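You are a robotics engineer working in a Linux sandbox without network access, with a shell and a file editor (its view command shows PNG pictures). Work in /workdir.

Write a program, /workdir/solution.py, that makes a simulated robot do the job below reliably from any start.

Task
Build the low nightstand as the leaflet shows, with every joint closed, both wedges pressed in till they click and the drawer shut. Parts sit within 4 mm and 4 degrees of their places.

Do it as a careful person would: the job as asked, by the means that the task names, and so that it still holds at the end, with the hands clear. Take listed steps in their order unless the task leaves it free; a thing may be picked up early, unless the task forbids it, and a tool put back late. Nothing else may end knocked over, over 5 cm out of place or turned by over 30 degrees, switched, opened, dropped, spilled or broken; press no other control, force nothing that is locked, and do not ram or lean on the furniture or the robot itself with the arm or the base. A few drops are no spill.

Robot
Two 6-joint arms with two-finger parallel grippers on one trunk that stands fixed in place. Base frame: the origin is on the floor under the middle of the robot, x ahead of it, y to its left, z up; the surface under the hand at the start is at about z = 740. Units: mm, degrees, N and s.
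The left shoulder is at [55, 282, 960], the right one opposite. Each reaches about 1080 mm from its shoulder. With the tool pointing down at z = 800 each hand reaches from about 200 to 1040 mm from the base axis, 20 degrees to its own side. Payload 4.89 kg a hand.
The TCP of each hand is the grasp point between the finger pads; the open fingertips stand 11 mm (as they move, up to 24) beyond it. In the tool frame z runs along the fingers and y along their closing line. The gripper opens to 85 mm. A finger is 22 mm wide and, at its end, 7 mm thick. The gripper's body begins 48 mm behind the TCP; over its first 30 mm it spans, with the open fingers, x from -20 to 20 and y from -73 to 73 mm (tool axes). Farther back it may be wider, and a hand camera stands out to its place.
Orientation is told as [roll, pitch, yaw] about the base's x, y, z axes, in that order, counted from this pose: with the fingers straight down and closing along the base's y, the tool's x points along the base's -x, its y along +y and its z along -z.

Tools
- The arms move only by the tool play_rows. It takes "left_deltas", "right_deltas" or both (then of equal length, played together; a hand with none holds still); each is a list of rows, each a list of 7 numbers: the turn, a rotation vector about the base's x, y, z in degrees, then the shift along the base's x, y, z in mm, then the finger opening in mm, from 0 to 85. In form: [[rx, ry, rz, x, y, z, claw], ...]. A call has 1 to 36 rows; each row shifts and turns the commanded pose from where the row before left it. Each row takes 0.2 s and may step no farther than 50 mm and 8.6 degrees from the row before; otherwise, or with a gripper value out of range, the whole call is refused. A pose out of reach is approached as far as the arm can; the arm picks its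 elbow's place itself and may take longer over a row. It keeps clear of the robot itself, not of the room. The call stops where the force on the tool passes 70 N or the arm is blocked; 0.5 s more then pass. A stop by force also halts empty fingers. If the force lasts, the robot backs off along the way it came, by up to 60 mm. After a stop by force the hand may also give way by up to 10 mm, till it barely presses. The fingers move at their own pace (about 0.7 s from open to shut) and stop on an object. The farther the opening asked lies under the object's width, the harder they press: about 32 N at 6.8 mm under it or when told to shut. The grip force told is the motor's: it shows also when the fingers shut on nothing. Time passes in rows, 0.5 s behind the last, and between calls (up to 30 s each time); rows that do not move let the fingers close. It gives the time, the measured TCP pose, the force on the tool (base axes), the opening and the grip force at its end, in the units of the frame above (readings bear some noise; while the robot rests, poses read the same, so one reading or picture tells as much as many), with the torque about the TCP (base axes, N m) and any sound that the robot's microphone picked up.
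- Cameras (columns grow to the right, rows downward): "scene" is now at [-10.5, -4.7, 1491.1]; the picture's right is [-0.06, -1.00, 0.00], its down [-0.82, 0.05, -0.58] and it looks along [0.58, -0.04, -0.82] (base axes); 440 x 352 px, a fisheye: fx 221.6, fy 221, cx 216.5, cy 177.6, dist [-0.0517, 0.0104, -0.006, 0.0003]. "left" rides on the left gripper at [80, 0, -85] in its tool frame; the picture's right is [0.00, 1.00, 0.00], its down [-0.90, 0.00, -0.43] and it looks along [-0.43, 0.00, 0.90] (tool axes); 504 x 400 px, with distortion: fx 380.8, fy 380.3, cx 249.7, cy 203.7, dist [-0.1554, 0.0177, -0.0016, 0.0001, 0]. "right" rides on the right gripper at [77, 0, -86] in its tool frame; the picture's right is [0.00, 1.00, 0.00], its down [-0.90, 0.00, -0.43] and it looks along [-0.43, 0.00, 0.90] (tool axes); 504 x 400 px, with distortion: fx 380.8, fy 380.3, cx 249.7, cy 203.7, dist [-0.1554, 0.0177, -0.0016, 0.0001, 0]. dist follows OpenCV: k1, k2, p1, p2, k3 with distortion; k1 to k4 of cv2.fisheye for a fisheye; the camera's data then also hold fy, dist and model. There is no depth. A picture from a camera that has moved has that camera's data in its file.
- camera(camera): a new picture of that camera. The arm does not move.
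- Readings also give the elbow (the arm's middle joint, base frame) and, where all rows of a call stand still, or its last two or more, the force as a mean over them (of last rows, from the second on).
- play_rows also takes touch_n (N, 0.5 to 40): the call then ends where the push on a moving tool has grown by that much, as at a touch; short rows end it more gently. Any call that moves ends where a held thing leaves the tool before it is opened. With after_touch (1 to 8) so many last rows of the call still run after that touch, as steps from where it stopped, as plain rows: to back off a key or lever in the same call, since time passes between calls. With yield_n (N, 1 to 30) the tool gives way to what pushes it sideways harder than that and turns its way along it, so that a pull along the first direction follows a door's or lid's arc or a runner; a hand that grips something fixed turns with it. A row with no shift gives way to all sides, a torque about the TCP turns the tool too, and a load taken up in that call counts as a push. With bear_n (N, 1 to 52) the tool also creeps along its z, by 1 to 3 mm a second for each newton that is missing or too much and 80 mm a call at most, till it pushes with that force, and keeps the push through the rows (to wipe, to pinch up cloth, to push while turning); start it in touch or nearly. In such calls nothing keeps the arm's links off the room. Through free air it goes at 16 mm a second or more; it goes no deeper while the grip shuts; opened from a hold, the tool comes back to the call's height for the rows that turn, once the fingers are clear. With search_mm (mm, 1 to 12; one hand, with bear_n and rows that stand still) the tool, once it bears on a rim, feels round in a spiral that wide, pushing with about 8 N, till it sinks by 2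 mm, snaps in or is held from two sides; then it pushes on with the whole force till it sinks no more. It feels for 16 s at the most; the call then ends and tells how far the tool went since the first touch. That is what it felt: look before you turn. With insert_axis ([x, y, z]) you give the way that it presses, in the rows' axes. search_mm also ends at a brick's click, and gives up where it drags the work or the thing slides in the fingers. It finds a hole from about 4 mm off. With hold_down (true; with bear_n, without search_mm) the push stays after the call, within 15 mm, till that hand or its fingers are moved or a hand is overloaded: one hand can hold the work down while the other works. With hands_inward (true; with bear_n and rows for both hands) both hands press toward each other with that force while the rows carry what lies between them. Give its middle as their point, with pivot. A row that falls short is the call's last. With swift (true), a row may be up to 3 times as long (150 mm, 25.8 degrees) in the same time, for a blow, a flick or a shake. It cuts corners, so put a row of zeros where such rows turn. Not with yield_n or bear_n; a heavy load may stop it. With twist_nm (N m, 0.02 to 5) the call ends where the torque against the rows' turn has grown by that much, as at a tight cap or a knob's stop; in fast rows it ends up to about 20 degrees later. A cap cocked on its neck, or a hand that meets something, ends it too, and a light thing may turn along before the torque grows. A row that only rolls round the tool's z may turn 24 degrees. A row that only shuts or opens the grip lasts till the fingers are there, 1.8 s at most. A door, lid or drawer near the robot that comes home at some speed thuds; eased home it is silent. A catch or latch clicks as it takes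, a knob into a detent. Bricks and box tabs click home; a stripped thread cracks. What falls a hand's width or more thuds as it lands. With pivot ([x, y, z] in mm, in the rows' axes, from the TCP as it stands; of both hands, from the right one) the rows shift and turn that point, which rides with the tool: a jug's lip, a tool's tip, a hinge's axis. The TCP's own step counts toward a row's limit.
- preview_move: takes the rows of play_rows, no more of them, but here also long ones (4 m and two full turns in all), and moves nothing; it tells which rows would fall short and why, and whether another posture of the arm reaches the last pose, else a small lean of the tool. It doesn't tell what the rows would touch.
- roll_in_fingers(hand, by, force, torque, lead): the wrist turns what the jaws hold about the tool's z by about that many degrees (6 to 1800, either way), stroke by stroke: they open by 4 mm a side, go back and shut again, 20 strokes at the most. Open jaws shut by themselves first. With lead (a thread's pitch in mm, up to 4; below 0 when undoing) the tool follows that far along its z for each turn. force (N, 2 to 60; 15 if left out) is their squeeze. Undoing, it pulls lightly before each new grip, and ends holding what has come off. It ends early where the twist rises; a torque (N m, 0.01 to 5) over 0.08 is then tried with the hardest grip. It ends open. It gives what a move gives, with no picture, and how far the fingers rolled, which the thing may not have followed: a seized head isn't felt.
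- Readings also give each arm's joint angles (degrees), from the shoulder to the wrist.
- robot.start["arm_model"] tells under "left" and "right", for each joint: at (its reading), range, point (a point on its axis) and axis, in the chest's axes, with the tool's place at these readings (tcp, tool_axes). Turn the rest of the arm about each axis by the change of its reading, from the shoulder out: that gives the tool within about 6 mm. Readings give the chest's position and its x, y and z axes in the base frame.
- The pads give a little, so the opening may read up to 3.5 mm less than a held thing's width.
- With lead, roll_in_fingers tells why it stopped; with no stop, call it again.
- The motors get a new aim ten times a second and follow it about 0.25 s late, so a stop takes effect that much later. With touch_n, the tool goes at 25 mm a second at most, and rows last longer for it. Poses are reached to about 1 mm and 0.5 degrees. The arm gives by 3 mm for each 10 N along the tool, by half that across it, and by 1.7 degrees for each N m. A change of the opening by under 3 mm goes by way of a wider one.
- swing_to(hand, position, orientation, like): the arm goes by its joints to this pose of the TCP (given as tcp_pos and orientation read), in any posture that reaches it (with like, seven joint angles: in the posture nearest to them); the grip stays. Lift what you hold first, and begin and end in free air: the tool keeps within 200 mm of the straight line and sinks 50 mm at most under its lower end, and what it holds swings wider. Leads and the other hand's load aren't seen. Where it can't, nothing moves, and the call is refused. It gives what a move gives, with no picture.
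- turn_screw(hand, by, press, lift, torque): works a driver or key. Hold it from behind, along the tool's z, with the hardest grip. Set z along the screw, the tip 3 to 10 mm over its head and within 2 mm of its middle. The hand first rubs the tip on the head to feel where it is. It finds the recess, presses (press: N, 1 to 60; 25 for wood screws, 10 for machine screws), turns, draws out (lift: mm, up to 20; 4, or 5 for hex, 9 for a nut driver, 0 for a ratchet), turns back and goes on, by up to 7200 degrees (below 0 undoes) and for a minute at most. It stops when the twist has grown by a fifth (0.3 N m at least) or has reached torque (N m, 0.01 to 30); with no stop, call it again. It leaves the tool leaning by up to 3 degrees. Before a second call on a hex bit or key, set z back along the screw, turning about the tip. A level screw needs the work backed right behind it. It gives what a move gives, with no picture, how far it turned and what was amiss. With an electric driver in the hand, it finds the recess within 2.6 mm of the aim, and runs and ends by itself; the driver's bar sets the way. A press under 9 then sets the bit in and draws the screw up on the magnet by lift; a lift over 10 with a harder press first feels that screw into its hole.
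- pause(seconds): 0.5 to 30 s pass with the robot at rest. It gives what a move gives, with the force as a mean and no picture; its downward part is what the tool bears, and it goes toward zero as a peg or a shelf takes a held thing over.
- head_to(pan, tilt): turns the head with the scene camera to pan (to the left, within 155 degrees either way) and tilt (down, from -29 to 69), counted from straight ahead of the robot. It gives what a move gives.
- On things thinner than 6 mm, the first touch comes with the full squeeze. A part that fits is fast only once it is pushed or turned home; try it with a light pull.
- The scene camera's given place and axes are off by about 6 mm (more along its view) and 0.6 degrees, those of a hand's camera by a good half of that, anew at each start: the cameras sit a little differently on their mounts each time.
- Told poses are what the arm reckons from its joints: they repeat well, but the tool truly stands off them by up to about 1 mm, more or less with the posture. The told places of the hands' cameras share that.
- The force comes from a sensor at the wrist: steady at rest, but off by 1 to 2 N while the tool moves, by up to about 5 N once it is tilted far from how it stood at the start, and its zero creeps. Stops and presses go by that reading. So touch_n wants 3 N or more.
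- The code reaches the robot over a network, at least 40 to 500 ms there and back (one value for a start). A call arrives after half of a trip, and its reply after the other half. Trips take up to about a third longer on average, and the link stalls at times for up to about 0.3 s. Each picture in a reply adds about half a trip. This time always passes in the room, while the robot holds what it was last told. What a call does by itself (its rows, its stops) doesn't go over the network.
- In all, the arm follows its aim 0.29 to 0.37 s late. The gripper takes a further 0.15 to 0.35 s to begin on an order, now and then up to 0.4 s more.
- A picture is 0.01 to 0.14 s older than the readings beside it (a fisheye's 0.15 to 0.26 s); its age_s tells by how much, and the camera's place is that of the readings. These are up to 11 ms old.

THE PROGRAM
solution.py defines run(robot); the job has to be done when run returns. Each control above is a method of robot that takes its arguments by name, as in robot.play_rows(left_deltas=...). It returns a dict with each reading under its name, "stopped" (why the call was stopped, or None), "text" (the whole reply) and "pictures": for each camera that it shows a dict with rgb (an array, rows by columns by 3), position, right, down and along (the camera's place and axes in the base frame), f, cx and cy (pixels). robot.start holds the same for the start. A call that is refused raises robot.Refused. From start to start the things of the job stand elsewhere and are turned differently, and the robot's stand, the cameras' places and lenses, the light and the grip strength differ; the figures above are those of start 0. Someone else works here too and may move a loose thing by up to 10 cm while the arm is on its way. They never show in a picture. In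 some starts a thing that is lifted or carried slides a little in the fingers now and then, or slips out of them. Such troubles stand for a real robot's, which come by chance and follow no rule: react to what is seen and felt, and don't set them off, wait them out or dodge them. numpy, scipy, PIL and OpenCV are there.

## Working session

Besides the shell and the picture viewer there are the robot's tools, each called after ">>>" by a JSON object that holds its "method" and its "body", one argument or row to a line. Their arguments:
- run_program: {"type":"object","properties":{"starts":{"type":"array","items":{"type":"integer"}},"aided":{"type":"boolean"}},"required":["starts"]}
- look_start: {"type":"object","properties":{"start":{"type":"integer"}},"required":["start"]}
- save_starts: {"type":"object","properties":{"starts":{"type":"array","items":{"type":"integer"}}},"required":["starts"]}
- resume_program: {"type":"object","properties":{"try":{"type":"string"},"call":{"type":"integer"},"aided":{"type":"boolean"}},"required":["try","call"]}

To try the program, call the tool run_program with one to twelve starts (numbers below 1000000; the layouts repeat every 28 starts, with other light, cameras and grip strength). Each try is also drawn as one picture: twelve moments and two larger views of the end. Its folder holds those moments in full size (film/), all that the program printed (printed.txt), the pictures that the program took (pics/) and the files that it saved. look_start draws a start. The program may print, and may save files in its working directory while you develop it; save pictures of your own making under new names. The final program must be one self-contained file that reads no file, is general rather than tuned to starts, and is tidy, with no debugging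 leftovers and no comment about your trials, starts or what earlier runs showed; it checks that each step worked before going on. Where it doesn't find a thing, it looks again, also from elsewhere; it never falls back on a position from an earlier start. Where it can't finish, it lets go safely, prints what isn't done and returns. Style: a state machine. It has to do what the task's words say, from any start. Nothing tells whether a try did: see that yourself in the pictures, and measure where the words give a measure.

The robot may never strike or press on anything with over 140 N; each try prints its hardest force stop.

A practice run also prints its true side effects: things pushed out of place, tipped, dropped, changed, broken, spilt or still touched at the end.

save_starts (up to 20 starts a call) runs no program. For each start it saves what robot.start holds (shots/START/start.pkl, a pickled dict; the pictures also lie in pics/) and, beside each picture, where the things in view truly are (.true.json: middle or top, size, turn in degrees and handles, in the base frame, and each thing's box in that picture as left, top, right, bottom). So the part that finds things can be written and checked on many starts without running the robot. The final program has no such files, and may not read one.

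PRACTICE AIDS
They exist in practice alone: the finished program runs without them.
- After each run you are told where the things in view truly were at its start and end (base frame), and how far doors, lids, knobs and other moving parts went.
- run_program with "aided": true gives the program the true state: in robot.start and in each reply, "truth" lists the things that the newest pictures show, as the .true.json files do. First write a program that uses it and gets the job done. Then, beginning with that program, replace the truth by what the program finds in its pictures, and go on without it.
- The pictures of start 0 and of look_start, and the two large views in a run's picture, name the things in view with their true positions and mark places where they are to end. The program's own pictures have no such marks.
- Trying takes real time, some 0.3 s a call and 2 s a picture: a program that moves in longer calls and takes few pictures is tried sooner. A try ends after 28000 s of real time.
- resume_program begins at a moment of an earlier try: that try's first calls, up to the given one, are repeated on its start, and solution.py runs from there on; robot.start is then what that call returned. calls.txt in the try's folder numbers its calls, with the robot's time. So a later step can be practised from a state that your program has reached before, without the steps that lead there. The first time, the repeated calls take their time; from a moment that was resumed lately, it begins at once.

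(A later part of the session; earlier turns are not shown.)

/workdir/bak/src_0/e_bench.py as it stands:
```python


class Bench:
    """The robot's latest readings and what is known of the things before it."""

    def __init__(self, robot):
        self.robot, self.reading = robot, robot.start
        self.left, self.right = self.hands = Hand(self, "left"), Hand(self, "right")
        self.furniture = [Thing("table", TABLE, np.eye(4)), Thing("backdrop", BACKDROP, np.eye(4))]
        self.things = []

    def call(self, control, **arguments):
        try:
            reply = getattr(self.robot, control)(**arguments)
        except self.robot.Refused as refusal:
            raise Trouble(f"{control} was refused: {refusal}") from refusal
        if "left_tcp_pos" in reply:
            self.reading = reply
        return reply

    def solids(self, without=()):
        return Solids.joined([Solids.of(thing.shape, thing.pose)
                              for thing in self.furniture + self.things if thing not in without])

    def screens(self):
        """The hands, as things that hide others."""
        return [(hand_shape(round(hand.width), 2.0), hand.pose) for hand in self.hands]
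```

```bash
cd /workdir; cat src/c_vision.py
```

```text
# ---------------------------------------------------------------------------
# Seeing: the edges of known shapes are fitted to the pictures
# ---------------------------------------------------------------------------
class View:
    """A picture, the lens that took it and where that stood."""

    def __init__(self, picture, hand=None):
        axes = np.column_stack([picture["right"], picture["down"], picture["along"]])
        self.told = frame(Rotation.from_matrix(axes).as_matrix(), picture["position"])
        self.hand, self.own_error = hand, np.zeros(6)
        self.pose = self.told @ small_move(hand.mount_error) if hand else self.told
        self.focal = np.array([picture["f"], picture.get("fy", picture["f"])])
        self.centre = np.array([picture["cx"], picture["cy"]])
        self.dist = np.array(picture["dist"], float)
        self.fisheye = picture.get("model") == "fisheye"
        self.rgb = np.asarray(picture["rgb"])
        self.size = np.array(self.rgb.shape[1::-1])
        logs = np.log(cv2.GaussianBlur(self.rgb.astype(np.float32), (0, 0), 0.6) + 40)
        self.tones = np.dstack([logs.mean(2), 1.2 * (logs[..., 0] - logs[..., 2]),
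                                1.2 * (logs[..., 1] - logs.mean(2))]).astype(np.float32)
        self.screens = []

    def from_pose(self, pose):
        """The same lens standing elsewhere."""
        view = copy.copy(self)
        view.pose = pose
        return view

    def project(self, points):
        """Pixels of points in the base frame, and which of them fall in the picture."""
        q = (points - self.pose[:3, 3]) @ self.pose[:3, :3]
        depth = np.maximum(q[..., 2], 1e-3)
        x, y = q[..., 0] / depth, q[..., 1] / depth
        r2 = x * x + y * y
        if self.fisheye:
            r = np.sqrt(r2) + 1e-9
            angle = np.arctan(r)
            scale = angle * np.polyval([*self.dist[::-1], 1], angle * angle) / r
            flat, fair = np.stack([x * scale, y * scale], -1), r2 < 6
        else:
            k1, k2, p1, p2, k3 = self.dist
            fair, r2 = r2 < 1.3, np.minimum(r2, 1.3)
            scale = 1 + r2 * (k1 + r2 * (k2 + r2 * k3))
            flat = np.stack([x * scale + 2 * p1 * x * y + p2 * (r2 + 2 * x * x),
                             y * scale + 2 * p2 * x * y + p1 * (r2 + 2 * y * y)], -1)
        pixels = flat * self.focal + self.centre
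        return pixels, fair & (q[..., 2] > 20) & (pixels > 3).all(-1) & (pixels < self.size - 4).all(-1)

    def sees(self, points, things):
        """Which points are in the picture and not behind a hand or one of the (shape, pose) things."""
        seen = self.project(points)[1]
        for shape, pose in itertools.chain(things, self.screens):
            if seen.any():
                back = inv(pose)
                seen[seen] = ~shape.hides(place(back, self.pose[:3, 3]), place(back, points[seen]))
        return seen

    def across(self, points, directions):
        """Pixels of edge points, the edges' normals in the picture, and which edges show their length."""
        pixels = self.project(points)[0]
        along = self.project(points + directions)[0] - pixels
        length = norm(along, axis=-1) + 1e-9
        head_on = length * norm(points - self.pose[:3, 3], axis=-1) / self.focal[0] < 0.3
        return pixels, np.stack([-along[..., 1], along[..., 0]], -1) / length[..., None], ~head_on

    def find_edges(self, pixels, normals, span):
        """The offset along each normal to the likeliest edge within the span, and its strength."""
        steps = np.arange(-span - 1.5, span + 1.6, 0.5)
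        sideways = np.stack([normals[:, 1], -normals[:, 0]], -1)
        grid = (pixels[:, None, None] + steps[None, :, None, None] * normals[:, None, None]
                + np.array([-2.0, -1, 0, 1, 2])[None, None, :, None] * sideways[:, None, None])
        grid = grid.reshape(len(pixels), -1, 2).astype(np.float32)
        profile = cv2.remap(self.tones, grid[..., 0], grid[..., 1], cv2.INTER_CUBIC,
                            borderMode=cv2.BORDER_REPLICATE).reshape(len(pixels), len(steps), 5, 3).mean(2)
        slope = norm(profile[:, 4:] - profile[:, :-4], axis=2) / 2
        before, here, after = slope[:, :-2], slope[:, 1:-1], slope[:, 2:]
        offsets = steps[3:-3]
        score = ((here >= before) & (here > after)) * here / (here + 0.05) * np.exp(-(offsets / span) ** 2)
        rows, best = np.arange(len(pixels)), score.argmax(1)
        before, here, after = before[rows, best], here[rows, best], after[rows, best]
        fine = 0.25 * (before - after) / np.minimum(before - 2 * here + after, -1e-9)
        return offsets[best] + np.clip(fine, -0.25, 0.25), here * (score[rows, best] > 0)


class Outline:
    """The edge points of a thing that a view should show, with their pixels, the edges' normals there,
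    and how far each edge moves along its normal for a shift of the point (px/mm)."""

    def __init__(self, view, thing, things):
        pose, shape = thing.pose, thing.shape
        scale = max(shape.distance(place(inv(pose), view.pose[None, :3, 3]))[0], 110) / view.focal[0]
        local, directions = shape.edge_points(6 * scale, 2 * scale)
        points = place(pose, local)
        pixels, normals, lengthwise = view.across(points, directions @ pose[:3, :3].T)
        keep = view.sees(points, [(t.shape, t.pose) for t in {thing, *things}]) & lengthwise
        self.points, self.pixels, self.normals = points[keep], pixels[keep], normals[keep]
        self.slopes = np.stack([((view.project(self.points + 0.1 * axis)[0] - self.pixels) * self.normals).sum(1)
                                for axis in np.eye(3)], 1) * 10

    def slopes_in(self, pivot):
        """How far the edges move for a small move of the thing, given in the pivot's frame."""
        turning = np.cross(self.points - pivot[:3, 3], self.slopes) * np.radians(1)
        return np.hstack([self.slopes @ pivot[:3, :3], turning @ pivot[:3, :3]])


class EdgeMatch(Outline):
    """An outline with, for each point, the offset to the edge found near it (px) and a weight."""

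    def __init__(self, view, thing, things, span):
        super().__init__(view, thing, things)
        self.offsets = self.weights = np.zeros(0)
        if len(self.points):
            self.offsets, strength = view.find_edges(self.pixels, self.normals, span)
            self.weights = (np.clip((strength - 0.008) / 0.04, 0, 1)
                            * np.clip(1 - (self.offsets / max(1.2 * span, 1.5)) ** 2, 0, 1) ** 2)


def support(views, members, things):
    """How many edge points of the members the views should show, and the share that they do show."""
    matches = [EdgeMatch(view, member, things, 1.5) for view in views for member in members]
    count = sum(len(match.weights) for match in matches)
    return count, sum(match.weights.sum() for match in matches) / max(count, 1)


RESTING = (30, 30, 0.05, 0.01, 0.01, 15)   # how far a thing on a level surface may be from its guess,
SETTLED = (3, 3, 0.05, 0.01, 0.01, 1.5)    # one that has been seen there before,
SEATED = (1.5, 1.5, 1, 0.6, 0.6, 1)        # one in its joint,
HELD = (4, 1, 4, 0.5, 5, 0.5)              # and one between the pads, in the tool's axes
MOUNT_SPREAD = np.array([5, 5, 5, 0.6, 0.6, 0.6])
VIEW_SPREAD = np.array([0.3, 0.3, 0.3, 0.03, 0.03, 0.03])
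EDGE_NOISE = 1.5
SHOWN, WELL_SHOWN = 0.55, 0.75   # shares of a thing's edges that the pictures show if it is where it is thought to be


def pivot_of(thing):
    """The frame that a thing's leeway is given in."""
    if isinstance(thing.carrier, Hand):
        return thing.carrier.pose @ shift(z=10)
    return frame(None, thing.middle)


def doubt(views, thing, spread, things, points):
    """How uncertain the views would leave the points (base frame) of a thing, in mm."""
    pivot, normal = pivot_of(thing), np.diag(1.0 / np.square(spread))
    for view in views:
        slopes = Outline(view, thing, things).slopes_in(pivot)
        normal = normal + slopes.T @ slopes * 0.5 / EDGE_NOISE ** 2
    levers = place(inv(pivot), points)
    moves = np.concatenate([np.broadcast_to(np.eye(3), (len(levers), 3, 3)),
                            np.radians(np.cross(np.eye(3), levers[:, None]))], 1)
    return float(np.sqrt(np.einsum("nia,ij,nja->n", moves, inv(normal), moves).mean()))


def fit(views, spreads, things, spans=(4, 3, 2, 1.5, 1.5), calibrate=False):
    """Moves things until their edges lie on those in the views. spreads gives for each of them the
    leeway (mm and degrees) in the base's axes, or in the tool's if it is held. What a thing carries
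    moves with it. With calibrate, the errors of the cameras' mounts are found as well."""
    pivots = {thing: pivot_of(thing) for thing in spreads}
    rests = {thing: inv(pivots[thing]) @ thing.pose for thing in spreads}
    errors = {thing: np.zeros(6) for thing in spreads}
    leeway = dict(spreads)
    for view in views:
        errors[view], leeway[view] = np.zeros(6), VIEW_SPREAD
        if calibrate:
            errors[view.hand], leeway[view.hand] = view.hand.mount_error.copy(), MOUNT_SPREAD
    columns = {key: np.arange(6) + 6 * i for i, key in enumerate(errors)}
    prior = np.concatenate([1.0 / np.square(leeway[key]) for key in errors])
    for span in spans:
        normal, pull = np.diag(prior), -prior * np.concatenate(list(errors.values()))
        for view, thing in itertools.product(views, spreads):
            for member in [thing] + [t for t in things if t.carrier is thing and t not in spreads]:
                match = EdgeMatch(view, member, things, span)
                by_camera = -match.slopes_in(view.pose)
                keys = [thing, view] + [view.hand] * calibrate
                slopes = np.hstack([match.slopes_in(pivots[thing]), by_camera] + [by_camera] * calibrate)
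                weighted, at = slopes.T * match.weights / EDGE_NOISE ** 2, np.concatenate([columns[k] for k in keys])
                normal[np.ix_(at, at)] += weighted @ slopes
                pull[at] += weighted @ match.offsets
        step = np.linalg.solve(normal, pull)
        for key in errors:
            errors[key] += step[columns[key]]
        for thing in spreads:
            thing.pose = pivots[thing] @ small_move(errors[thing]) @ rests[thing]
        for view in views:
            if calibrate:
                view.hand.mount_error = errors[view.hand].copy()
            view.pose = view.told @ small_move(view.hand.mount_error) @ small_move(errors[view])


def refit(views, thing, spread, things, guesses):
    """Fits a thing from where it should be and, if it does not show well there, from each of the guessed
    small moves. Gives the count and the share of the edge points shown."""
    before, pivot, best = thing.pose, pivot_of(thing), None
    for guess in [np.zeros(6), *guesses]:
        thing.pose = pivot @ small_move(guess) @ inv(pivot) @ before
        fit(views, {thing: spread}, things, (6, 4, 3, 2, 1.5))
        count, share = support(views, [thing], things)
        score = count * (share - 0.4)
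        if best is None or score > best[0] + 0.05 * abs(best[0]) + 1:
            best = score, thing.pose, count, share
        if share > WELL_SHOWN and not np.any(guess):
            break
    thing.pose = best[1]
    return best[2:]


class Plan:
    """What the views show of a level patch of the room, as seen from straight above."""
    CELL, WAYS = 2.0, 8

    def __init__(self, views, middle, reach, known):
        self.cells = int(reach / self.CELL)
        steps = np.arange(-self.cells, self.cells + 1) * self.CELL
        self.ground = np.stack(np.meshgrid(middle[0] + steps, middle[1] + steps), -1)
        self.views = [(view, self._open_pixels(view, known), self._woodiness(view)) for view in views]
        self.levels = {}

    @staticmethod
    def _open_pixels(view, known):
        mask = np.ones(view.rgb.shape[:2], np.float32)
        for shape, pose in [(t.shape, t.pose) for t in known] + view.screens:
            for box in shape.boxes:
                corners = place(pose, list(itertools.product(*box)))
                ahead = (corners - view.pose[:3, 3]) @ view.pose[:3, 2] > 15
                if ahead.sum() > 2 and view.project(corners)[1].any():
                    hull = cv2.convexHull(view.project(corners[ahead])[0].clip(-2000, 2000).astype(np.int32))
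                    cv2.fillConvexPoly(mask, hull, 0.0)
        return cv2.erode(mask, np.ones((3, 3)))

    @staticmethod
    def _woodiness(view):
        warmth = cv2.GaussianBlur(view.tones[..., 1], (0, 0), 1.0)
        return np.clip((warmth - np.percentile(warmth, 25) - 0.08) / 0.15, 0, 1)

    def level(self, z):
        """Evidence, in the plane at this height, for an edge of each direction, and lastly for wood."""
        z = round(z)
        if z not in self.levels:
            total, weight = np.zeros((self.WAYS + 1, *self.ground.shape[:2]), np.float32), 0.0
            for view, open_pixels, wood in self.views:
                pixels, inside = view.project(np.dstack([self.ground, np.full(self.ground.shape[:2], z)]))
                pixels = pixels.astype(np.float32)
                tones, valid, wood = [cv2.remap(image, pixels, None, cv2.INTER_LINEAR)
                                      for image in (view.tones, open_pixels, wood)]
                valid = cv2.erode(valid * inside, np.ones((3, 3)))
                gx, gy = cv2.Sobel(tones, -1, 1, 0) / 8, cv2.Sobel(tones, -1, 0, 1) / 8
                for way in range(self.WAYS):
                    c, s = np.cos(np.pi * way / self.WAYS), np.sin(np.pi * way / self.WAYS)
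                    edge = np.maximum(norm(gy * c - gx * s, axis=2) - norm(gx * c + gy * s, axis=2), 0)
                    total[way] += cv2.GaussianBlur(edge / (edge + 0.04), (0, 0), 0.8) * valid
                total[-1] += wood * valid
                weight = weight + valid
            total[:-1] = (total[:-1] + 0.03) / (weight + 0.3)
            total[-1] = (total[-1] + 0.15) / (weight + 0.3)
            self.levels[z] = total
        return self.levels[z]

    def candidates(self, shape, rotation, surface, yaws, count):
        """The likeliest poses of a shape that rests on the surface so turned, and by one of the yaws."""
        lying = frame(rotation, -rotation @ shape.middle)
        lying[2, 3] += surface - place(lying, shape.corners)[:, 2].min()
        size = norm(shape.high - shape.low)
        points, directions = shape.edge_points(size / 22)
        above = place(inv(lying), [0, 0, 1e5])
        shown = ~shape.hides(above, points + 0.8 * lying[2, :3]) & (np.abs(directions @ lying[2, :3]) < 0.5)
        points, directions = place(lying, points[shown]), directions[shown] @ rotation.T
        tops = place(lying, shape.boxes.mean(2)[:, None] + np.diff(shape.boxes)[:, None, :, 0] * np.array(
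            [0.5 * lying[2, :3] + (1 - np.abs(lying[2, :3])) * f for f in np.linspace(-0.4, 0.4, 5)])).reshape(-1, 3)
        margin = int(size / 2 / self.CELL) + 1
        width = 2 * (self.cells - margin) + 1
        found = []
        for yaw in yaws:
            turned = turn(Z * yaw)
            ways = np.round(np.arctan2(*(directions @ turned.T)[:, 1::-1].T) / np.pi * self.WAYS).astype(int)
            score = np.zeros((width, width), np.float32)
            for group, layers, worth in ((points, ways % self.WAYS, 1.0), (tops, [-1] * len(tops), 0.25)):
                for (x, y, z), layer in zip(group @ turned.T, layers):
                    i, j = margin + round(y / self.CELL), margin + round(x / self.CELL)
                    score += self.level(z)[layer, i:i + width, j:j + width] * (worth / len(group))
            for _ in range(2):
                i, j = np.unravel_index(score.argmax(), score.shape)
                found.append((score[i, j], frame(turned, (*self.ground[i + margin, j + margin], 0)) @ lying))
                score[max(i - 3, 0):i + 4, max(j - 3, 0):j + 4] = 0
        best = []
        for score, pose in sorted(found, key=lambda entry: -entry[0]):
            if len(best) < count and all(np.abs(place(pose, shape.corners) - place(other, shape.corners)).max() > 14
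                                         for _, other in best):
                best.append((score, pose))
        return best
```

```bash
cd /workdir; cat src/d_motion.py src/e_bench.py
```

```text
# ---------------------------------------------------------------------------
# Moving the hands
# ---------------------------------------------------------------------------
JOINT_SWEEP = np.array([16.0, 15, 10, 6, 5, 3])   # mm that the hand or its load moves for a degree
SAFE_GAP = 22.0


class Trouble(Exception):
    """A step did not work out."""


class NoWay(Trouble):
    """A pose cannot be got to; nothing has moved."""


class Slipped(Trouble):
    """What a hand held has left it."""


class Space:
    """The room that one arm has among given solids, with a given opening and perhaps a part in its hand."""

    def __init__(self, arm, obstacles, opening, load=None):
        self.arm, self.obstacles, self.load = arm, obstacles, load
        self.hand = hand_shape(round(opening))

    def clearance(self, joints, cap=SAFE_GAP):
        tools = self.arm.tools(joints)
        long, short = self.arm.links(joints)
        front = [Solids.of(self.hand, tools), Solids.of(CAMERA_SHAPE, tools)]
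        gaps = []
        if self.load:
            front.append(Solids.of(self.load.shape, tools @ self.load.local))
            gaps.append(front[-1].clearance(short, cap))
        gaps.append(Solids.joined(front).clearance(long, cap))
        gaps.append(Solids.joined([long, short, *front]).clearance(self.obstacles, cap))
        return np.min(gaps, 0)

    def tool_clearance(self, tools, cap=SAFE_GAP):
        """The clearance at tool poses; far below 0 where they are out of reach."""
        joints, slack = self.arm.joints(np.asarray(tools))
        out = np.full(len(joints), -99.0)
        if (slack > 0).any():
            out[slack > 0] = self.clearance(joints[slack > 0], cap)
        return out

    def burdens(self, joints):
        """How far the load's middle is outside the part of the table that would catch it (mm),
        and what share of the pads' hold its weight takes up."""
        if not self.load:
            return np.zeros((len(joints), 2))
        poses = self.arm.tools(joints) @ self.load.local
        middles = (poses @ np.append(self.load.shape.centroid, 1))[:, :2]
        return np.column_stack([np.maximum(TABLE.low[:2] + 80 - middles, middles - TABLE.high[:2] + 80).max(1).clip(0),
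                                np.abs(poses[:, 2, :3] @ self.twist).clip(0.45)])

    def twist(self):
        return grasps_of(self.load.shape).with_held(self.load).twists[-1]

    def _waypoints(self, start, goal, spread, random):
        """Random joint angles near the straight ways through joint space and through the room."""
        shares = random.uniform(-0.15, 1.15, (350, 1)).clip(0, 1)
        scatter = random.normal(0, 0.6, (350, 6)) * spread * random.uniform(0.3, 1, (350, 1))
        rises = random.uniform(0, spread, 350)
        nodes = start + shares * (goal - start) + scatter / JOINT_SWEEP
        nodes[:, 1] -= rises / 9
        ends = self.arm.tools(np.array([start, goal]))
        tools = [moved(blend(*ends, share[0]), by[:3] + rise * Z) for share, by, rise in zip(shares[:200], scatter, rises)]
        nodes = random.permutation(np.vstack([nodes, self.arm.joints(np.array(tools))[0]]))
        return nodes[((nodes > JOINT_LOW) & (nodes < JOINT_HIGH)).all(1)]

    def route(self, start, goal):
        """Corners of a free way through joint space, or None: the shortest way through a random roadmap."""
        ends = np.array([start, goal])
        end_gaps, burdens = self.clearance(ends), self.burdens(ends).max(0) + (25, 0.15)

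        def free(joints):
            away = norm((joints[:, None] - ends) * JOINT_SWEEP, axis=2)
            needed = (end_gaps - 1.5 + 0.06 * away).min(1).clip(None, SAFE_GAP - 2)
            return (self.clearance(joints) >= needed) & (self.burdens(joints) <= burdens).all(1)

        def passable(a, b):
            count = int(norm((b - a) * JOINT_SWEEP) / 16) + 2
            steps = np.linspace(a, b, count)
            return free(steps[2::5]).all() and free(steps).all() if count > 8 else free(steps).all()

        if passable(start, goal):
            return ends
        random = np.random.default_rng(0)
        for spread in (70, 140, 260, 200):
            nodes = self._waypoints(start, goal, spread, random)
            nodes = np.vstack([ends, nodes[free(nodes)][:90]])
            lengths = norm((nodes[:, None] - nodes) * JOINT_SWEEP, axis=2) + 30
            lengths[0, 1] = lengths[1, 0] = 0
            checked = set()
            for _ in range(350):
                before = dijkstra(lengths, indices=0, return_predecessors=True)[1]
                if before[1] < 0:
                    break
                way = [1]
                while way[-1]:
                    way.append(before[way[-1]])
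                for a, b in zip(way, way[1:]):
                    if (a, b) not in checked and not passable(nodes[a], nodes[b]):
                        lengths[a, b] = lengths[b, a] = 0
                        break
                    checked |= {(a, b), (b, a)}
                else:
                    return nodes[way[::-1]]
        return None


class Hand:
    """One arm with its gripper and camera."""

    def __init__(self, bench, side):
        self.bench, self.side, self.arm, self.load = bench, side, Arm(side), None
        self.read(bench.robot.start)
        self.opening = min(self.width, 85.0)
        self.lens = View(bench.robot.start["pictures"][side])
        self.mount, self.mount_error = inv(self.pose) @ self.lens.told, np.zeros(6)
        self.home = tool_at((500, 380, 1130) if side == "left" else (480, -600, 1130))

    def read(self, reply):
        position, angles, joints, width, force = [np.array(reply[f"{self.side}_{name}"], float) for name in (
            "tcp_pos", "orientation", "joint angles", "width", "wrist_force")]
        self.pose = frame(Rotation.from_euler("xyz", angles, degrees=True).as_matrix() @ TOOL_DOWN, position)
        self.joints, self.width, self.force = np.delete(joints, 2), float(width), force

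    @property
    def other(self):
        return self.bench.left if self.side == "right" else self.bench.right

    def solids(self, joints=None, opening=None):
        """The whole arm as an obstacle, as it stands or at the given joint angles."""
        joints = (self.joints if joints is None else joints)[None]
        tools = self.arm.tools(joints)
        shapes = hand_shape(round(self.width if opening is None else opening)), CAMERA_SHAPE
        body = Solids.joined(self.arm.links(joints) + [Solids.of(shape, tools) for shape in shapes])
        return Solids(body.centres[0], body.axes[0], body.halves[0], body.radii[0])

    def screens(self, tool=None):
        """The hand, and the arm as it stands, as (shape, pose) things that hide others."""
        screens = [(hand_shape(round(self.width), 2.0), self.pose if tool is None else tool)]
        if tool is None:
            links = Solids.joined(self.arm.links(self.joints[None]))
            screens += [(CAMERA_SHAPE, self.pose)] + [
                (Shape([np.outer(half + radius, (-1, 1))]), frame(axes, centre))
                for centre, axes, half, radius in zip(*[column[0, 2:] for column in links.over(1)])]
        return screens

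    def space(self, opening=None, without=()):
        obstacles = Solids.joined([self.bench.solids([self.load, *without]), self.other.solids()])
        return Space(self.arm, obstacles, self.width if opening is None else opening, self.load)

    def play(self, poses, opening=None, **options):
        """Plays a row for each pose; tells why it was stopped, if it was."""
        if opening is not None:
            self.opening = float(np.clip(opening, 0, 85))
        rows = [[*map(float, turn_vector(b[:3, :3] @ a[:3, :3].T)), *map(float, b[:3, 3] - a[:3, 3]), self.opening]
                for a, b in zip([self.pose, *poses], poses)]
        for first in range(0, len(rows), 36):
            stopped = self.bench.call("play_rows", **{self.side + "_deltas": rows[first:first + 36]}, **options)["stopped"]
            if self.load and self.width < max(self.load.held_width - 3.5, self.load.held_width / 2):
                raise Slipped(f"the {self.load.name} slipped out of the {self.side} hand")
            if stopped:
                return stopped
        return None

    def line(self, target, step=12.0, opening=None, **options):
        """A straight move of so many mm a row."""
        distance, angle = gap(self.pose, target)
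        count = max(1, int(np.ceil(max(distance / step, angle / min(8, step / 3)))))
        return self.play([blend(self.pose, target, (i + 1) / count) for i in range(count)], opening, **options)

    def glide(self, target, step=12.0, opening=None, **options):
        """A straight move that is to meet nothing."""
        stopped = self.line(target, step, opening, **options)
        if stopped:
            raise Trouble(f"the {self.side} hand was stopped: {stopped}")

    def grip(self, opening):
        self.play([self.pose], opening)

    def travel(self, target, opening=None):
        """Goes to a pose by a free way, slowly where things are near."""
        goal, slack = self.arm.joints(target[None])
        if slack[0] < -1.5:
            raise NoWay(f"a pose is out of the {self.side} hand's reach")
        space = self.space(max(self.width, opening or 0))
        corners = space.route(self.arm.joints(self.pose[None])[0][0], goal[0])
        if corners is None:
            raise NoWay(f"the {self.side} hand has no free way")
        poses = []
        for a, b in zip(corners, corners[1:]):
            joints = np.linspace(a, b, int(norm((b - a) * JOINT_SWEEP) / 4) + 2)
            tools = self.arm.tools(joints)
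            shifts = norm(np.diff(tools[:, :3, 3], axis=0), axis=1)
            turns = norm(turn_vector(tools[1:, :3, :3] @ tools[:-1, :3, :3].swapaxes(1, 2)), axis=1)
            pace = np.interp(space.clearance(joints[1:], 50), [5, 50], [0.3, 1]) * (0.75 if self.load else 1)
            rows = np.append(0, np.cumsum(np.maximum(shifts / 46, turns / 8) / pace))
            count = int(np.ceil(rows[-1])) + 1
            marks = np.linspace(0, rows[-1], count + 1)[1:]
            if count > 2:
                marks = np.interp(np.arange(1, count + 1), [0, 1, count - 1, count], [0, 0.5, rows[-1] - 0.5, rows[-1]])
            poses += list(self.arm.tools(a + np.interp(marks, rows, np.linspace(0, 1, len(rows)))[:, None] * (b - a)))
        stopped = self.play(poses[:-1] + [target], opening)
        if stopped or gap(self.pose, target)[0] > 8:
            raise Trouble(f"the {self.side} hand did not get where it should: {stopped}")

    def park(self):
        if gap(self.pose, self.home)[0] > 20:
            self.travel(self.home)

    def tool_for(self, pose):
        """The tool pose that brings the load to this pose."""
        return pose @ inv(self.load.local)

    def view_from(self, tool):
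        """What the camera would have in view with the tool at this pose."""
        view = self.lens.from_pose(tool @ self.mount @ small_move(self.mount_error))
        view.screens = self.screens(tool) + self.other.screens()
        return view

    def look(self):
        view = View(self.bench.call("camera", camera=self.side)["pictures"][self.side], self)
        self.pose = view.told @ inv(self.mount)
        view.screens = self.screens(self.pose) + self.other.screens()
        return view


class Bench:
    """The robot's hands and what is known of the things before them."""

    def __init__(self, robot):
        self.robot = robot
        self.left, self.right = self.hands = Hand(self, "left"), Hand(self, "right")
        self.furniture = [Thing("table", TABLE, np.eye(4)), Thing("backdrop", BACKDROP, np.eye(4))]
        self.things, self.base = [], None

    def call(self, control, **arguments):
        try:
            reply = getattr(self.robot, control)(**arguments)
        except self.robot.Refused as refusal:
            raise Trouble(f"{control} was refused: {refusal}") from refusal
        if "left_tcp_pos" in reply:
            for hand in self.hands:
                hand.read(reply)
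        return reply

    def solids(self, without=()):
        return Solids.joined([Solids.of(thing.shape, thing.pose)
                              for thing in self.furniture + self.things if thing not in without])

    def loose(self, shape=None):
        """The parts that are not yet built in."""
        return [thing for thing in self.things if thing.shape not in (BASE, RACK, WEDGE_BLOCK)
                and thing.carrier is not self.base and shape in (None, thing.shape)]
```

```bash
cd /workdir; cat src/f_finding.py src/g_grasps.py
```

```text
# ---------------------------------------------------------------------------
# Finding the parts
# ---------------------------------------------------------------------------
OVERVIEWS = {   # where the hand cameras look: target, distance, elevation, azimuth
    "left": [((850, -60, 760), 360, 45, -20), ((880, 50, 770), 430, 55, -65), ((900, 150, 790), 430, 65, -10),
             ((900, 200, 800), 420, 40, -20), ((880, 380, 780), 400, 55, 65), ((920, 400, 780), 450, 65, 0)],
    "right": [((940, -110, 760), 450, 62, 15), ((900, -200, 760), 380, 55, 70), ((920, -350, 760), 430, 70, 0),
              ((920, -560, 760), 450, 68, 0), ((900, -480, 760), 380, 55, -70), ((920, -380, 760), 360, 35, -10)]}
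UNSEEN = Shape([(700, 1200, -740, 553, TABLE_Z, 850), (770, 1030, 130, 370, TABLE_Z, 985)])
MIDDLE_ZONE, RIGHT_ZONE, LEFT_ZONE = ((880, -100), 190), ((930, -470), 240), ((910, 270), 240)
KIT = [   # name, shape, how it is laid out, how high above the table, and where it is looked for first
    ("wedge block", WEDGE_BLOCK, np.eye(3), 0, MIDDLE_ZONE),
    ("left side arm", LEFT_ARM, turn(Y * 90) @ turn(Z * -90), 0, RIGHT_ZONE),
    ("right side arm", RIGHT_ARM, turn(Y * 90) @ turn(Z * 90), 0, RIGHT_ZONE),
    *[("post", POST, turn(Y * -90) @ turn(Z * 180), 0, RIGHT_ZONE)] * 2,
    ("top panel", PANEL, turn(X * 90) @ turn(Z * -90), 6, LEFT_ZONE),
    ("drawer", DRAWER, turn(Z * -90), 0, LEFT_ZONE),
    *[("back board", BOARD, turn(Z * 90), 6, LEFT_ZONE)] * 3]
WEDGE_SLOTS = shift(0, 30, 8), shift(0, -30, 8)
SOME_YAWS, ALL_YAWS = np.arange(-40, 41, 2), np.arange(0, 360, 3)
NUDGES = [np.array([x, y, 0, 0, 0, 0]) for x in (-6, 0, 6) for y in (-6, 0, 6) if x or y]
SLIDES = [np.array([x, 0, z, 0, angle, 0]) for x in (-7, 0, 7) for z in (-7, 0, 7) for angle in (-10, -4, 0, 4, 10)]


class Lost(Trouble):
    """A thing is not where it was thought to be."""

    def __init__(self, thing):
        super().__init__(thing)
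        self.thing = thing

    def __str__(self):
        return f"the {self.thing.name} is not where it was"


def looking_at(hand, target, distance, elevation, azimuth):
    """The tool pose from which the hand's camera looks at the target."""
    tool = tool_at((0, 0, 0), 64.5 - elevation, azimuth)
    camera = tool @ hand.mount
    return moved(tool, np.array(target) - distance * camera[:3, 2] - camera[:3, 3])


def vantages(hand, target, distances, elevations=(12, 32, 52, 72)):
    """Free tool poses from which the hand's camera looks at the target."""
    outward = np.degrees(np.arctan2(*(target - hand.arm.shoulder * hand.arm.mirror)[1::-1]))
    tools = np.array([looking_at(hand, target, distance, elevation, outward + azimuth)
                      for distance in distances for elevation in elevations for azimuth in range(-90, 91, 30)])
    return tools[hand.space().tool_clearance(tools) >= SAFE_GAP]


def look_for_best(hands, spreads, points, taken=(), distances=(210, 300, 420)):
    """Moves one of the hands to where its camera adds most to what the views taken tell about these
    points of the things, and gives its view from there."""
    things, choices = hands[0].bench.things, []
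    for hand in hands:
        for tool in vantages(hand, np.mean(points, 0), distances):
            views = [*taken, hand.view_from(tool)]
            left_open = norm([doubt(views, thing, spread, things, points) for thing, spread in spreads.items()])
            choices.append((left_open + 0.0002 * gap(tool, hand.pose)[0], hand, tool))
    for _, hand, tool in sorted(choices, key=lambda choice: choice[0])[:3]:
        try:
            hand.travel(tool)
        except NoWay:
            continue
        return hand.look()
    raise Trouble("there is no place to look from")


def confirm(views, thing, spread, least_count=12):
    """Fits a thing to the views, which must show it."""
    before, held = thing.pose, isinstance(thing.carrier, Hand)
    count, share = refit(views, thing, spread, views[0].hand.bench.things, SLIDES if held else NUDGES)
    if share < SHOWN or count < least_count:
        thing.pose = before
        raise Lost(thing)


def recognise(views, thing, others, zone, rests, yaws, spread=RESTING):
    """Searches the views for a thing that lies within the zone (middle, reach) in one of the ways (rotation,
    height of the surface). Gives it the best pose found, and tells whether that shows well enough."""
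    shape, (middle, reach) = thing.shape, zone
    grid = np.array([(middle[0] + x * reach, middle[1] + y * reach, TABLE_Z) for x in (-0.7, 0, 0.7) for y in (-0.7, 0, 0.7)])
    views = [view for view in views if view.sees(grid, []).sum() > 2]
    if not views:
        return False
    plan = Plan(views, middle, reach + norm(shape.high - shape.low) / 2 + 4, others)
    best, before = (0.0, None), thing.pose
    for rotation, surface in rests:
        for _, pose in plan.candidates(shape, rotation, surface, yaws, 4):
            thing.pose = pose
            fit(views, {thing: spread}, others + [thing], (5, 3, 2, 1.5))
            count, share = support(views, [thing], others + [thing])
            if share > SHOWN and count * (share - 0.45) > best[0] and not intrudes(thing, others):
                best = count * (share - 0.45), thing.pose
    thing.pose = before if best[1] is None else best[1]
    return best[1] is not None


def intrudes(thing, others):
    """Whether a thing would reach into another."""
    return any(Solids.of(thing.shape, thing.pose).clearance(Solids.of(other.shape, other.pose), 1)[0] < -3
               for other in others)


def overview(bench):
    views = []
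    for hand in bench.hands:
        for aim in OVERVIEWS[hand.side]:
            try:
                hand.travel(looking_at(hand, *aim), 85)
            except NoWay:
                continue
            views.append(hand.look())
        hand.park()
    return views


def survey(bench):
    """Looks over the table, finds the kit on it, and learns from the base how the cameras sit."""
    bench.things = [Thing("unseen things", UNSEEN, np.eye(4))]
    views = overview(bench)
    bench.base = base = Thing("base", BASE, np.eye(4))
    views.sort(key=lambda view: norm(view.project(np.array([*MIDDLE_ZONE[0], TABLE_Z]))[0] - view.centre))
    if not any(recognise([view], base, [], MIDDLE_ZONE, [(np.eye(3), TABLE_Z)], SOME_YAWS) for view in views[:4]):
        raise Trouble("the base is not to be seen")
    things = [base]
    fit([view for view in views if view.sees(base.middle[None], [])[0]], {base: RESTING}, things, (12, 9, 6, 4, 3, 2), True)
    fit(views, {}, [], (1,))
    for name, shape, rotation, height, zone in KIT:
        thing = Thing(name, shape, np.eye(4))
        if not (recognise(views, thing, things, zone, [(rotation, TABLE_Z + height)], SOME_YAWS)
                or recognise_anywhere(views, thing, things)):
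            raise Trouble(f"a {name} is not to be seen")
        things.append(thing)
    block, panel = [next(thing for thing in things if thing.shape is shape) for shape in (WEDGE_BLOCK, PANEL)]
    things += [Thing("wedge", WEDGE, block.pose @ slot) for slot in WEDGE_SLOTS]
    things.append(Thing("rack", RACK, shift(*panel.middle[:2], TABLE_Z) @ spin(Z, heading(panel.pose @ spin(Z, 90)))
                        @ shift(y=-PANEL_SLOT)))
    fit(views, dict.fromkeys(things, RESTING), things, calibrate=True)
    bench.things = things


def ways_to_lie(thing, others, zone):
    """The (rotation, surface) ways in which a thing may lie within the zone."""
    surfaces = [TABLE_Z] + [TABLE_Z + BASE.high[2] for other in others if other.shape is BASE
                            and norm(other.middle[:2] - zone[0]) < zone[1] + 150]
    return [(rotation, surface) for rotation, _ in thing.shape.rests for surface in surfaces]


def recognise_anywhere(views, thing, others):
    zones = [((x, y), 170) for x in (850, 1100) for y in range(-580, 500, 330)]
    return any(recognise(views, thing, others, zone, ways_to_lie(thing, others, zone), ALL_YAWS) for zone in zones)


# ---------------------------------------------------------------------------
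# Grasps
# ---------------------------------------------------------------------------
DENSITY = 7.3e-6      # N/mm3
PAD_TWIST = 230.0     # N mm that the whole pads hold about their closing line
BACK_OFF, LIFT = 50.0, 40.0
FINGER_GAP = 8.0      # the least that the fingers are opened beyond a part's width


class Grasps:
    """Tool poses in a part's frame, from clamps: (closing axis, box whose two faces the pads press)."""

    def __init__(self, shape, clamps, spacing, farthest=65.0, least_cover=0.3):
        self.shape, self.clamps = shape, [(axis, np.sort(np.reshape(box, (3, 2)))) for axis, box in clamps]
        found = [self._from_clamp(*clamp, spacing, farthest, least_cover) for clamp in self.clamps]
        self.poses, self.widths, self.covers, self.twists = [np.concatenate(column) for column in zip(*found)]
        self.margins = np.full(len(self.poses), 2.5)

    def _contacts(self, poses, axis, box):
        """The share of the pads that lies on a clamp, and a vector that, dotted with the upward direction
        in the part's frame, gives the share of their hold that the part's weight takes up by twisting."""
        tip = tip_reach(np.ptp(box[axis]))
        pad = np.array([(x * PAD_WIDTH, 0, tip - z * PAD_LENGTH, 1)
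                        for x in np.linspace(-0.42, 0.42, 6) for z in np.linspace(0.04, 0.96, 13)])
        points = (poses @ pad.T)[:, :3]
        touching = ((points > box[:, :1]) & (points < box[:, 1:])).all(1, keepdims=True) + 1e-6
        covers, centres = touching.mean((1, 2)), (points * touching).sum(2) / touching.sum(2)
        moments = np.cross(poses[:, :3, 1], self.shape.centroid - centres) * DENSITY * self.shape.volume
        return covers, moments / (PAD_TWIST * np.sqrt(np.maximum(covers, 0.1)))[:, None]

    def _from_clamp(self, axis, box, spacing, farthest, least_cover):
        width = float(np.ptp(box[axis]))
        b, c = np.delete(np.eye(3), axis, 0)
        grid = [np.unique(np.clip(middle + np.arange(-20, 21) * step, low + 3, high - 3))
                for middle, step, (low, high) in zip(self.shape.centroid, spacing, box)]
        grid[axis] = [box[axis].mean()]
        spots = np.array(list(itertools.product(*grid)))
        spots = spots[norm(np.delete(spots - self.shape.centroid, axis, 1), axis=1) <= farthest]
        poses = np.array([frame(np.column_stack([np.cross(y, z), y, z]), spot - (tip_reach(width) - 9) * z)
                          for z in [np.cos(a) * b + np.sin(a) * c for a in np.radians(np.arange(0, 360, 15))]
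                          for y in (np.cross(b, c), np.cross(c, b)) for spot in spots])
        covers, twists = self._contacts(poses, axis, box)
        keep = covers >= least_cover
        part = Solids.of(self.shape, np.eye(4))
        for spare, back, least in ((1, 0, 0.0), (FINGER_GAP, 0, 2.0), (FINGER_GAP, 20, 2.0), (FINGER_GAP, 45, 2.0)):
            tools = poses[keep] @ shift(z=-back)
            hand, camera = [Solids.of(shape, tools) for shape in (hand_shape(round(width + spare)), CAMERA_SHAPE)]
            keep[keep] = (hand.clearance(part, 3) >= least) & (camera.clearance(part, 8) >= 6)
        return poses[keep], np.full(keep.sum(), width), covers[keep], twists[keep]

    def with_held(self, part):
        """These grasps and, as the last, the very one in which the part is held."""
        pose, extended = inv(part.local)[None], copy.copy(self)
        contacts = [self._contacts(pose, axis, box) for axis, box in self.clamps if abs(pose[0, axis, 1]) > 0.7]
        covers, twists = max(contacts, key=lambda contact: contact[0][0])
        for name, last in zip(("poses", "widths", "covers", "twists", "margins"),
                              (pose, [part.clamped], covers, twists, [0.0])):
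            setattr(extended, name, np.concatenate([getattr(self, name), last]))
        return extended

    @property
    def flaws(self):
        """The cost that each grasp has wherever it is used."""
        return 2 * (1 - self.covers) + np.minimum(norm(self.twists, axis=1), 1) ** 2

    def reach_costs(self, arm, chosen, poses):
        """The joint angles and a cost for each of the part's poses and each chosen grasp, whatever is in the way."""
        joints, slack = arm.joints((poses[:, None] @ self.poses[chosen]).reshape(-1, 4, 4))
        slack, strain = slack.reshape(len(poses), -1), np.abs(poses[:, 2, :3] @ self.twists[chosen].T)
        margins = self.margins[chosen]
        costs = np.maximum(14 - slack, 0) / 7 + 2 * strain ** 2
        costs[(slack < margins - 1) | (strain > 0.9 - 0.1 * margins)] = np.inf
        return joints.reshape(len(poses), -1, 6), costs

    def costs(self, arm, among, poses, obstacles):
        """For each grasp among those marked, the cost of holding the part so at all of the poses and of
        letting go at the first; infinite where that cannot be done."""
        chosen, out = np.flatnonzero(among), np.full(len(among), np.inf)
        if not len(chosen):
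            return out
        joints, costs = self.reach_costs(arm, chosen, np.array(poses))
        backed, slack = arm.joints(poses[0] @ self.poses[chosen] @ shift(z=-BACK_OFF))
        joints, costs = np.concatenate([joints, backed[None]]), costs.max(0)
        costs[(slack < 0) | (np.ptp(joints, axis=0).max(1) > 90)] = np.inf
        for width, (stage, at) in itertools.product(np.unique(self.widths[chosen]), enumerate(joints)):
            rows = np.flatnonzero(np.isfinite(costs) & (self.widths[chosen] == width))
            if len(rows):
                gaps = Space(arm, obstacles, width + FINGER_GAP * (stage in (0, len(poses)))).clearance(at[rows], 10)
                if stage < len(poses):
                    own = Solids.joined(arm.links(at[rows])).clearance(Solids.of(self.shape, poses[stage]), 15)
                    gaps = np.minimum(gaps, own - 5)
                costs[rows] += np.where(gaps < self.margins[chosen[rows]], np.inf, (10 - gaps) ** 2 / 50 / (1 + stage))
        out[chosen] = costs
        return out


ARM_CLAMPS = [(1, (-60, 15, -17, 17, 0, 28)), (1, (-140, -60, -17, 9, 0, 28)), (1, (-216, -140, -17, 17, 0, 28)),
              (2, (-211, -20, -1, 17, -10, 28))]


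@functools.lru_cache(None)
def grasps_of(shape):
    if shape is POST:
        return Grasps(shape, [(axis, (-15, 15, -17, 17, 0, 270)) for axis in (0, 1)], (6, 7, 12), 75, 0.4)
    if shape is BOARD:
        return Grasps(shape, [(0, shape.boxes[0])], (1, 12, 9), 115)
    if shape in (RIGHT_ARM, LEFT_ARM):
        axes, boxes = zip(*ARM_CLAMPS)
        return Grasps(shape, list(zip(axes, boxes if shape is RIGHT_ARM else mirrored(boxes))), (6, 3, 3), 62)
    if shape is WEDGE:
        return Grasps(shape, [(axis, shape.boxes[0]) for axis in (0, 1)], (9, 6, 3), least_cover=0.12)
    if shape is PANEL:
        return Grasps(shape, [(2, shape.boxes[0])], (10, 15, 1), 116, 0.8)
    return Grasps(shape, [(0, (-18, 0, -150, 150, 0, 99.5))], (1, 8, 6), 60, 0.8)
```

```bash
cd /workdir; cat src/h_planning.py src/i_handling.py
```

```text
# ---------------------------------------------------------------------------
# Planning how a part gets into the grasp that its joint needs
# ---------------------------------------------------------------------------
REGRASP_COST = 3.0
Regrasp = collections.namedtuple("Regrasp", "hold station taken")   # taken: the other hand's grasp in a hand-over
HAND_BALLS = np.array([(0, 18, 8, 14), (0, -18, 8, 14), (0, 26, -22, 18), (0, -26, -22, 18), (0, 40, -62, 30),
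                       (0, -40, -62, 30), (0, 0, -100, 42), (0, 0, -170, 45), (84, 0, -99, 30)], float)


def best_of(costs):
    """The (hand, grasp) indices of the least cost."""
    return tuple(map(int, np.unravel_index(costs.argmin(), costs.shape)))


class Transfer:
    """The ways to hold one part, as arrays of costs with a row for each hand and a column for each grasp."""

    def __init__(self, bench, part):
        self.bench, self.part, self.held = bench, part, isinstance(part.carrier, Hand)
        self.grasps = grasps_of(part.shape).with_held(part) if self.held else grasps_of(part.shape)
        self.obstacles = bench.solids([part])
        self.any = np.zeros((2, len(self.grasps.poses)))

    def along(self, poses, among):
        """The costs of holding the part at all the poses, for the holds whose cost so far is finite."""
        return np.array([self.grasps.costs(hand.arm, np.isfinite(row), poses, self.obstacles)
                         for hand, row in zip(self.bench.hands, among)])

    def lifting(self, pose, among):
        return self.along([pose, moved(pose, LIFT * Z)], among)

    def present(self):
        """The holds that are to be had without a regrasp."""
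        if not self.held:
            return self.lifting(self.part.pose, self.any) + self.grasps.flaws
        holds = self.any + np.inf
        holds[self.bench.hands.index(self.part.carrier), -1] = self.grasps.flaws[-1]
        return holds

    def _clear(self, poses, least):
        return np.concatenate([Solids.of(self.part.shape, chunk).clearance(self.obstacles, least + 1) >= least
                               for chunk in np.array_split(poses, len(poses) // 500 + 1)])

    def resting_places(self):
        """Poses in which the part could be put down, on the table or on the base."""
        shape, random, count = self.part.shape, np.random.default_rng(1), 14000
        spots = np.column_stack([random.uniform(TABLE.low[0] + 45, 980, count),
                                 random.uniform(TABLE.low[1] + 80, TABLE.high[1] - 80, count), np.full(count, TABLE_Z)])
        spots[:1000] = place(self.bench.base.pose, random.uniform(-1, 1, (1000, 3)) * (70, 90, 0) + BASE.high[2] * Z)
        rests = np.array([shape.lying(rotation, np.zeros(3)) for rotation, steadiness in shape.rests if steadiness > 14])
        poses = np.tile(np.eye(4), (count, 1, 1))
        poses[:, :3, :3], poses[:, :3, 3] = turn(np.outer(random.uniform(0, 360, count), Z)), spots
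        poses = poses @ rests[random.integers(len(rests), size=count)]
        return poses[(spots[:, 0] > TABLE.low[0] + 40) & self._clear(shift(z=14) @ poses, 12)]

    def meeting_places(self):
        """Poses over the table in which the part could pass from hand to hand."""
        random, count = np.random.default_rng(2), 2500
        rotations = (turn(np.outer(random.uniform(0, 90, count), Z)) @ turn(np.outer(random.choice([0, 0, 30, 45], count), Y))
                     @ Rotation.create_group("O").as_matrix()[random.integers(24, size=count)])
        poses = np.tile(np.eye(4), (count, 1, 1))
        poses[:, :3, :3] = rotations
        poses[:, :3, 3] = (random.uniform((TABLE.low[0] + 90, -200, TABLE_Z + 130), (900, 150, TABLE_Z + 320), (count, 3))
                           - rotations @ self.part.shape.centroid)
        return poses[self._clear(poses, 30)]

    def _bounds(self, stations, holds, resting):
        """For each station and hand, about the least that one of the holds costs there."""
        bounds, random = np.full((len(stations), 2), np.inf), np.random.default_rng(3)
        for side, hand in enumerate(self.bench.hands):
            chosen = np.flatnonzero(np.isfinite(holds[side]))
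            chosen = chosen[np.argsort(holds[side, chosen] + random.uniform(0, 2.5, len(chosen)))[:160]]
            for rows in np.array_split(np.arange(len(stations)), len(stations) // 600 + 1) if len(chosen) else ():
                joints, costs = self.grasps.reach_costs(hand.arm, chosen, stations[rows])
                if resting:
                    reached = np.isfinite(costs)
                    wrists = hand.arm.wrists(joints[reached])
                    low = (wrists[..., 2] < TABLE_Z + 50) & (wrists[..., 0] > TABLE.low[0] - 50)
                    costs[reached] += np.where(low.any(1), np.inf, 0)
                    costs[self._lowest(stations[rows], chosen) < 2] = np.inf
                bounds[rows, side] = (costs + holds[side, chosen]).min(1)
        return bounds

    def _lowest(self, stations, chosen):
        """How far the hand stays above the surface on which the part rests."""
        ups, which = np.unique(stations[:, 2, :3].round(4), axis=0, return_inverse=True)
        lowest = np.zeros((len(ups), len(chosen)))
        for column, grasp in enumerate(chosen):
            hand = np.vstack([hand_shape(round(self.grasps.widths[grasp] + FINGER_GAP)).corners, CAMERA_SHAPE.corners])
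            lowest[:, column] = (place(self.grasps.poses[grasp], hand) @ ups.T).min(0)
        return (lowest - (self.part.shape.corners @ ups.T).min(0)[:, None])[which.ravel()]

    def _by_setting_down(self, station, holds, wanted):
        before = holds + self.lifting(station, holds)
        if np.isfinite(before).any():
            yield best_of(before), before.min() + self.lifting(station, wanted)

    def _by_handing_over(self, station, holds, wanted):
        grasps, before = self.grasps, holds + self.along([station], holds)
        after = self.along([station], wanted + before.min(1)[::-1, None])
        for side, giver in enumerate(self.bench.hands):
            given, taken = np.flatnonzero(np.isfinite(before[side])), np.flatnonzero(np.isfinite(after[1 - side]))
            if not len(given) or not len(taken):
                continue
            balls = [(grasps.poses[rows, :3, :3] @ HAND_BALLS[:, :3].T + grasps.poses[rows, :3, 3:]).astype(np.float32)
                     for rows in (given, taken)]
            overlap = np.array([(HAND_BALLS[:, 3] + HAND_BALLS[:, 3:] - norm(ball[:, :, None] - balls[1][:, :, None],
                                                                         axis=1)).max((1, 2)) for ball in balls[0]])
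            pairs = before[side, given, None] + (after + wanted)[1 - side, taken] + 0.2 * np.maximum(overlap + 8, 0)
            joints = giver.other.arm.joints(station @ grasps.poses[taken])[0]
            for grasp in given[np.argsort(pairs.min(1))[:2]]:
                body = giver.solids(giver.arm.joints((station @ grasps.poses[grasp])[None])[0][0],
                                    grasps.widths[grasp] + FINGER_GAP)
                gaps = Space(giver.other.arm, body, grasps.widths[taken].max() + FINGER_GAP).clearance(joints, 25)
                costs = self.any + np.inf
                costs[1 - side, taken] = (before[side, grasp] + after[1 - side, taken]
                                          + np.where(gaps < 6, np.inf, (25 - gaps) ** 2 / 300))
                yield (side, int(grasp)), costs

    def regrasps(self, holds, wanted, widely=False):
        """The costs of the wanted holds that one regrasp leads to, and for each that regrasp.
        Either the best is sought, or widely for many."""
        reached, moves, wanted = self.any + np.inf, {}, wanted + self.grasps.flaws
        if self.held:
            wanted[:, -1] = np.inf
        for resting in (True, False):
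            stations = self.resting_places if resting else self.meeting_places
            detours = REGRASP_COST + norm(stations[:, :3, :3] @ self.part.shape.middle + stations[:, :3, 3]
                                          - self.part.middle, axis=1) / 800
            before, after = self._bounds(stations, holds, resting), self._bounds(stations, wanted, resting)
            bounds = detours + (before.min(1) + after.min(1) if resting else (before + after[:, ::-1]).min(1))
            order = np.argsort(bounds + np.random.default_rng(4).uniform(0, 6 if widely else 0.8, len(bounds)))
            found = 0
            for at in order[np.isfinite(bounds[order])][:150]:
                way = self._by_setting_down if resting else self._by_handing_over
                for hold, costs in way(stations[at], holds, wanted):
                    costs = costs + detours[at] + self.grasps.flaws
                    for key in map(tuple, np.argwhere(costs < reached).tolist()):
                        moves[key] = Regrasp(hold, stations[at], None if resting else key[1])
                    reached, found = np.minimum(reached, costs), found + np.isfinite(costs).any()
                if found >= (30 if widely else 12):
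                    break
        return reached, moves

    def first_step(self, wanted):
        """The hold to begin with and the regrasp to follow it, with no station if none is needed.
        None if two regrasps do not lead to a wanted hold."""
        holds = self.present()
        if not np.isfinite(holds).any() or not np.isfinite(wanted).any():
            return None
        step, cost = Regrasp(best_of(holds + wanted), None, None), (holds + wanted).min()
        if cost > holds.min() + (wanted + self.grasps.flaws).min() + REGRASP_COST + 1:
            once, moves = self.regrasps(holds, wanted)
            if (once + wanted).min() < cost:
                step, cost = moves[best_of(once + wanted)], (once + wanted).min()
        if not np.isfinite(cost):
            some = np.random.default_rng(5).random(self.any.shape) < 700 / self.any.shape[1]
            once, moves = self.regrasps(holds, np.where(some, 0, np.inf), True)
            twice, later = self.regrasps(once, wanted)
            step = moves[later[best_of(twice + wanted)].hold] if later else None
        return step


# ---------------------------------------------------------------------------
# Picking up, putting down and passing on
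# ---------------------------------------------------------------------------
def roomy_opening(hand, tool, width, without=()):
    """The widest of a few openings with which the fingers can go to the tool pose or leave it."""
    tools = [tool @ shift(z=-back) for back in (0, 15, 30)]
    for spare in (26, 16):
        obstacles = hand.bench.solids(without)
        if Space(hand.arm, obstacles, width + spare).tool_clearance(tools, 5).min() >= 3:
            return width + spare
    return width + FINGER_GAP


def take(hand, part, grasp, width, spread=SETTLED):
    """Closes the hand on a part, after a last look at it."""
    opening = roomy_opening(hand, part.pose @ grasp, width)
    hand.travel(part.pose @ grasp @ shift(z=-BACK_OFF), opening)
    confirm([hand.look()], part, spread)
    tool = part.pose @ grasp
    if gap(hand.pose, tool @ shift(z=-BACK_OFF))[0] > 3:
        hand.glide(tool @ shift(z=-BACK_OFF), 8)
    hand.glide(tool, 8, touch_n=12)
    hand.grip(0)
    if not width - 4 < hand.width < width + 2.5:
        raise Trouble(f"the {hand.side} hand did not get hold of the {part.name}")
    part.clamped, part.held_width = width, hand.width


def attach(hand, part):
    """Notes that a part goes with the hand from now on; the pads have squared it up between them."""
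    part.pass_to(hand)
    axis = part.local[:3, np.abs(part.local[1, :3]).argmax()]
    part.local = frame(turn(np.degrees(np.cross(axis * np.sign(axis[1]), Y)))) @ part.local
    hand.load = part


def pick_up(hand, part, grasp, width):
    take(hand, part, grasp, width)
    attach(hand, part)
    hand.glide(moved(hand.pose, LIFT * Z), 8)
    check_hold(hand)


def check_hold(hand):
    """Looks how the part sits between the pads."""
    view = hand.look()
    confirm([view], hand.load, HELD, 0)
    return view


def let_go(hand, carrier=None):
    """Opens the hand and draws it back from the part."""
    part = hand.load
    part.pass_to(carrier)
    hand.load = None
    withdraw(hand, part.clamped)


def withdraw(hand, width):
    hand.grip(roomy_opening(hand, hand.pose, width))
    hand.glide(hand.pose @ shift(z=-BACK_OFF), 12)


def set_down(hand, pose):
    part = hand.load
    hand.travel(hand.tool_for(moved(pose, LIFT * Z)))
    check_hold(hand)
    hand.glide(hand.tool_for(moved(pose, 12 * Z)), 8)
    if not hand.line(hand.tool_for(moved(pose, -8 * Z)), 3, touch_n=4):
        raise Trouble(f"the {part.name} met no surface")
    part.pose = pose
    let_go(hand)
    confirm([hand.look()], part, SETTLED)


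def hand_over(giver, pose, grasp, width):
    part, taker = giver.load, giver.other
    giver.travel(giver.tool_for(pose))
    check_hold(giver)
    given = part.clamped
    take(taker, part, grasp, width, (4, 2, 4, 1, 3, 1))
    giver.load = None
    attach(taker, part)
    withdraw(giver, given)
    giver.park()
    check_hold(taker)
```

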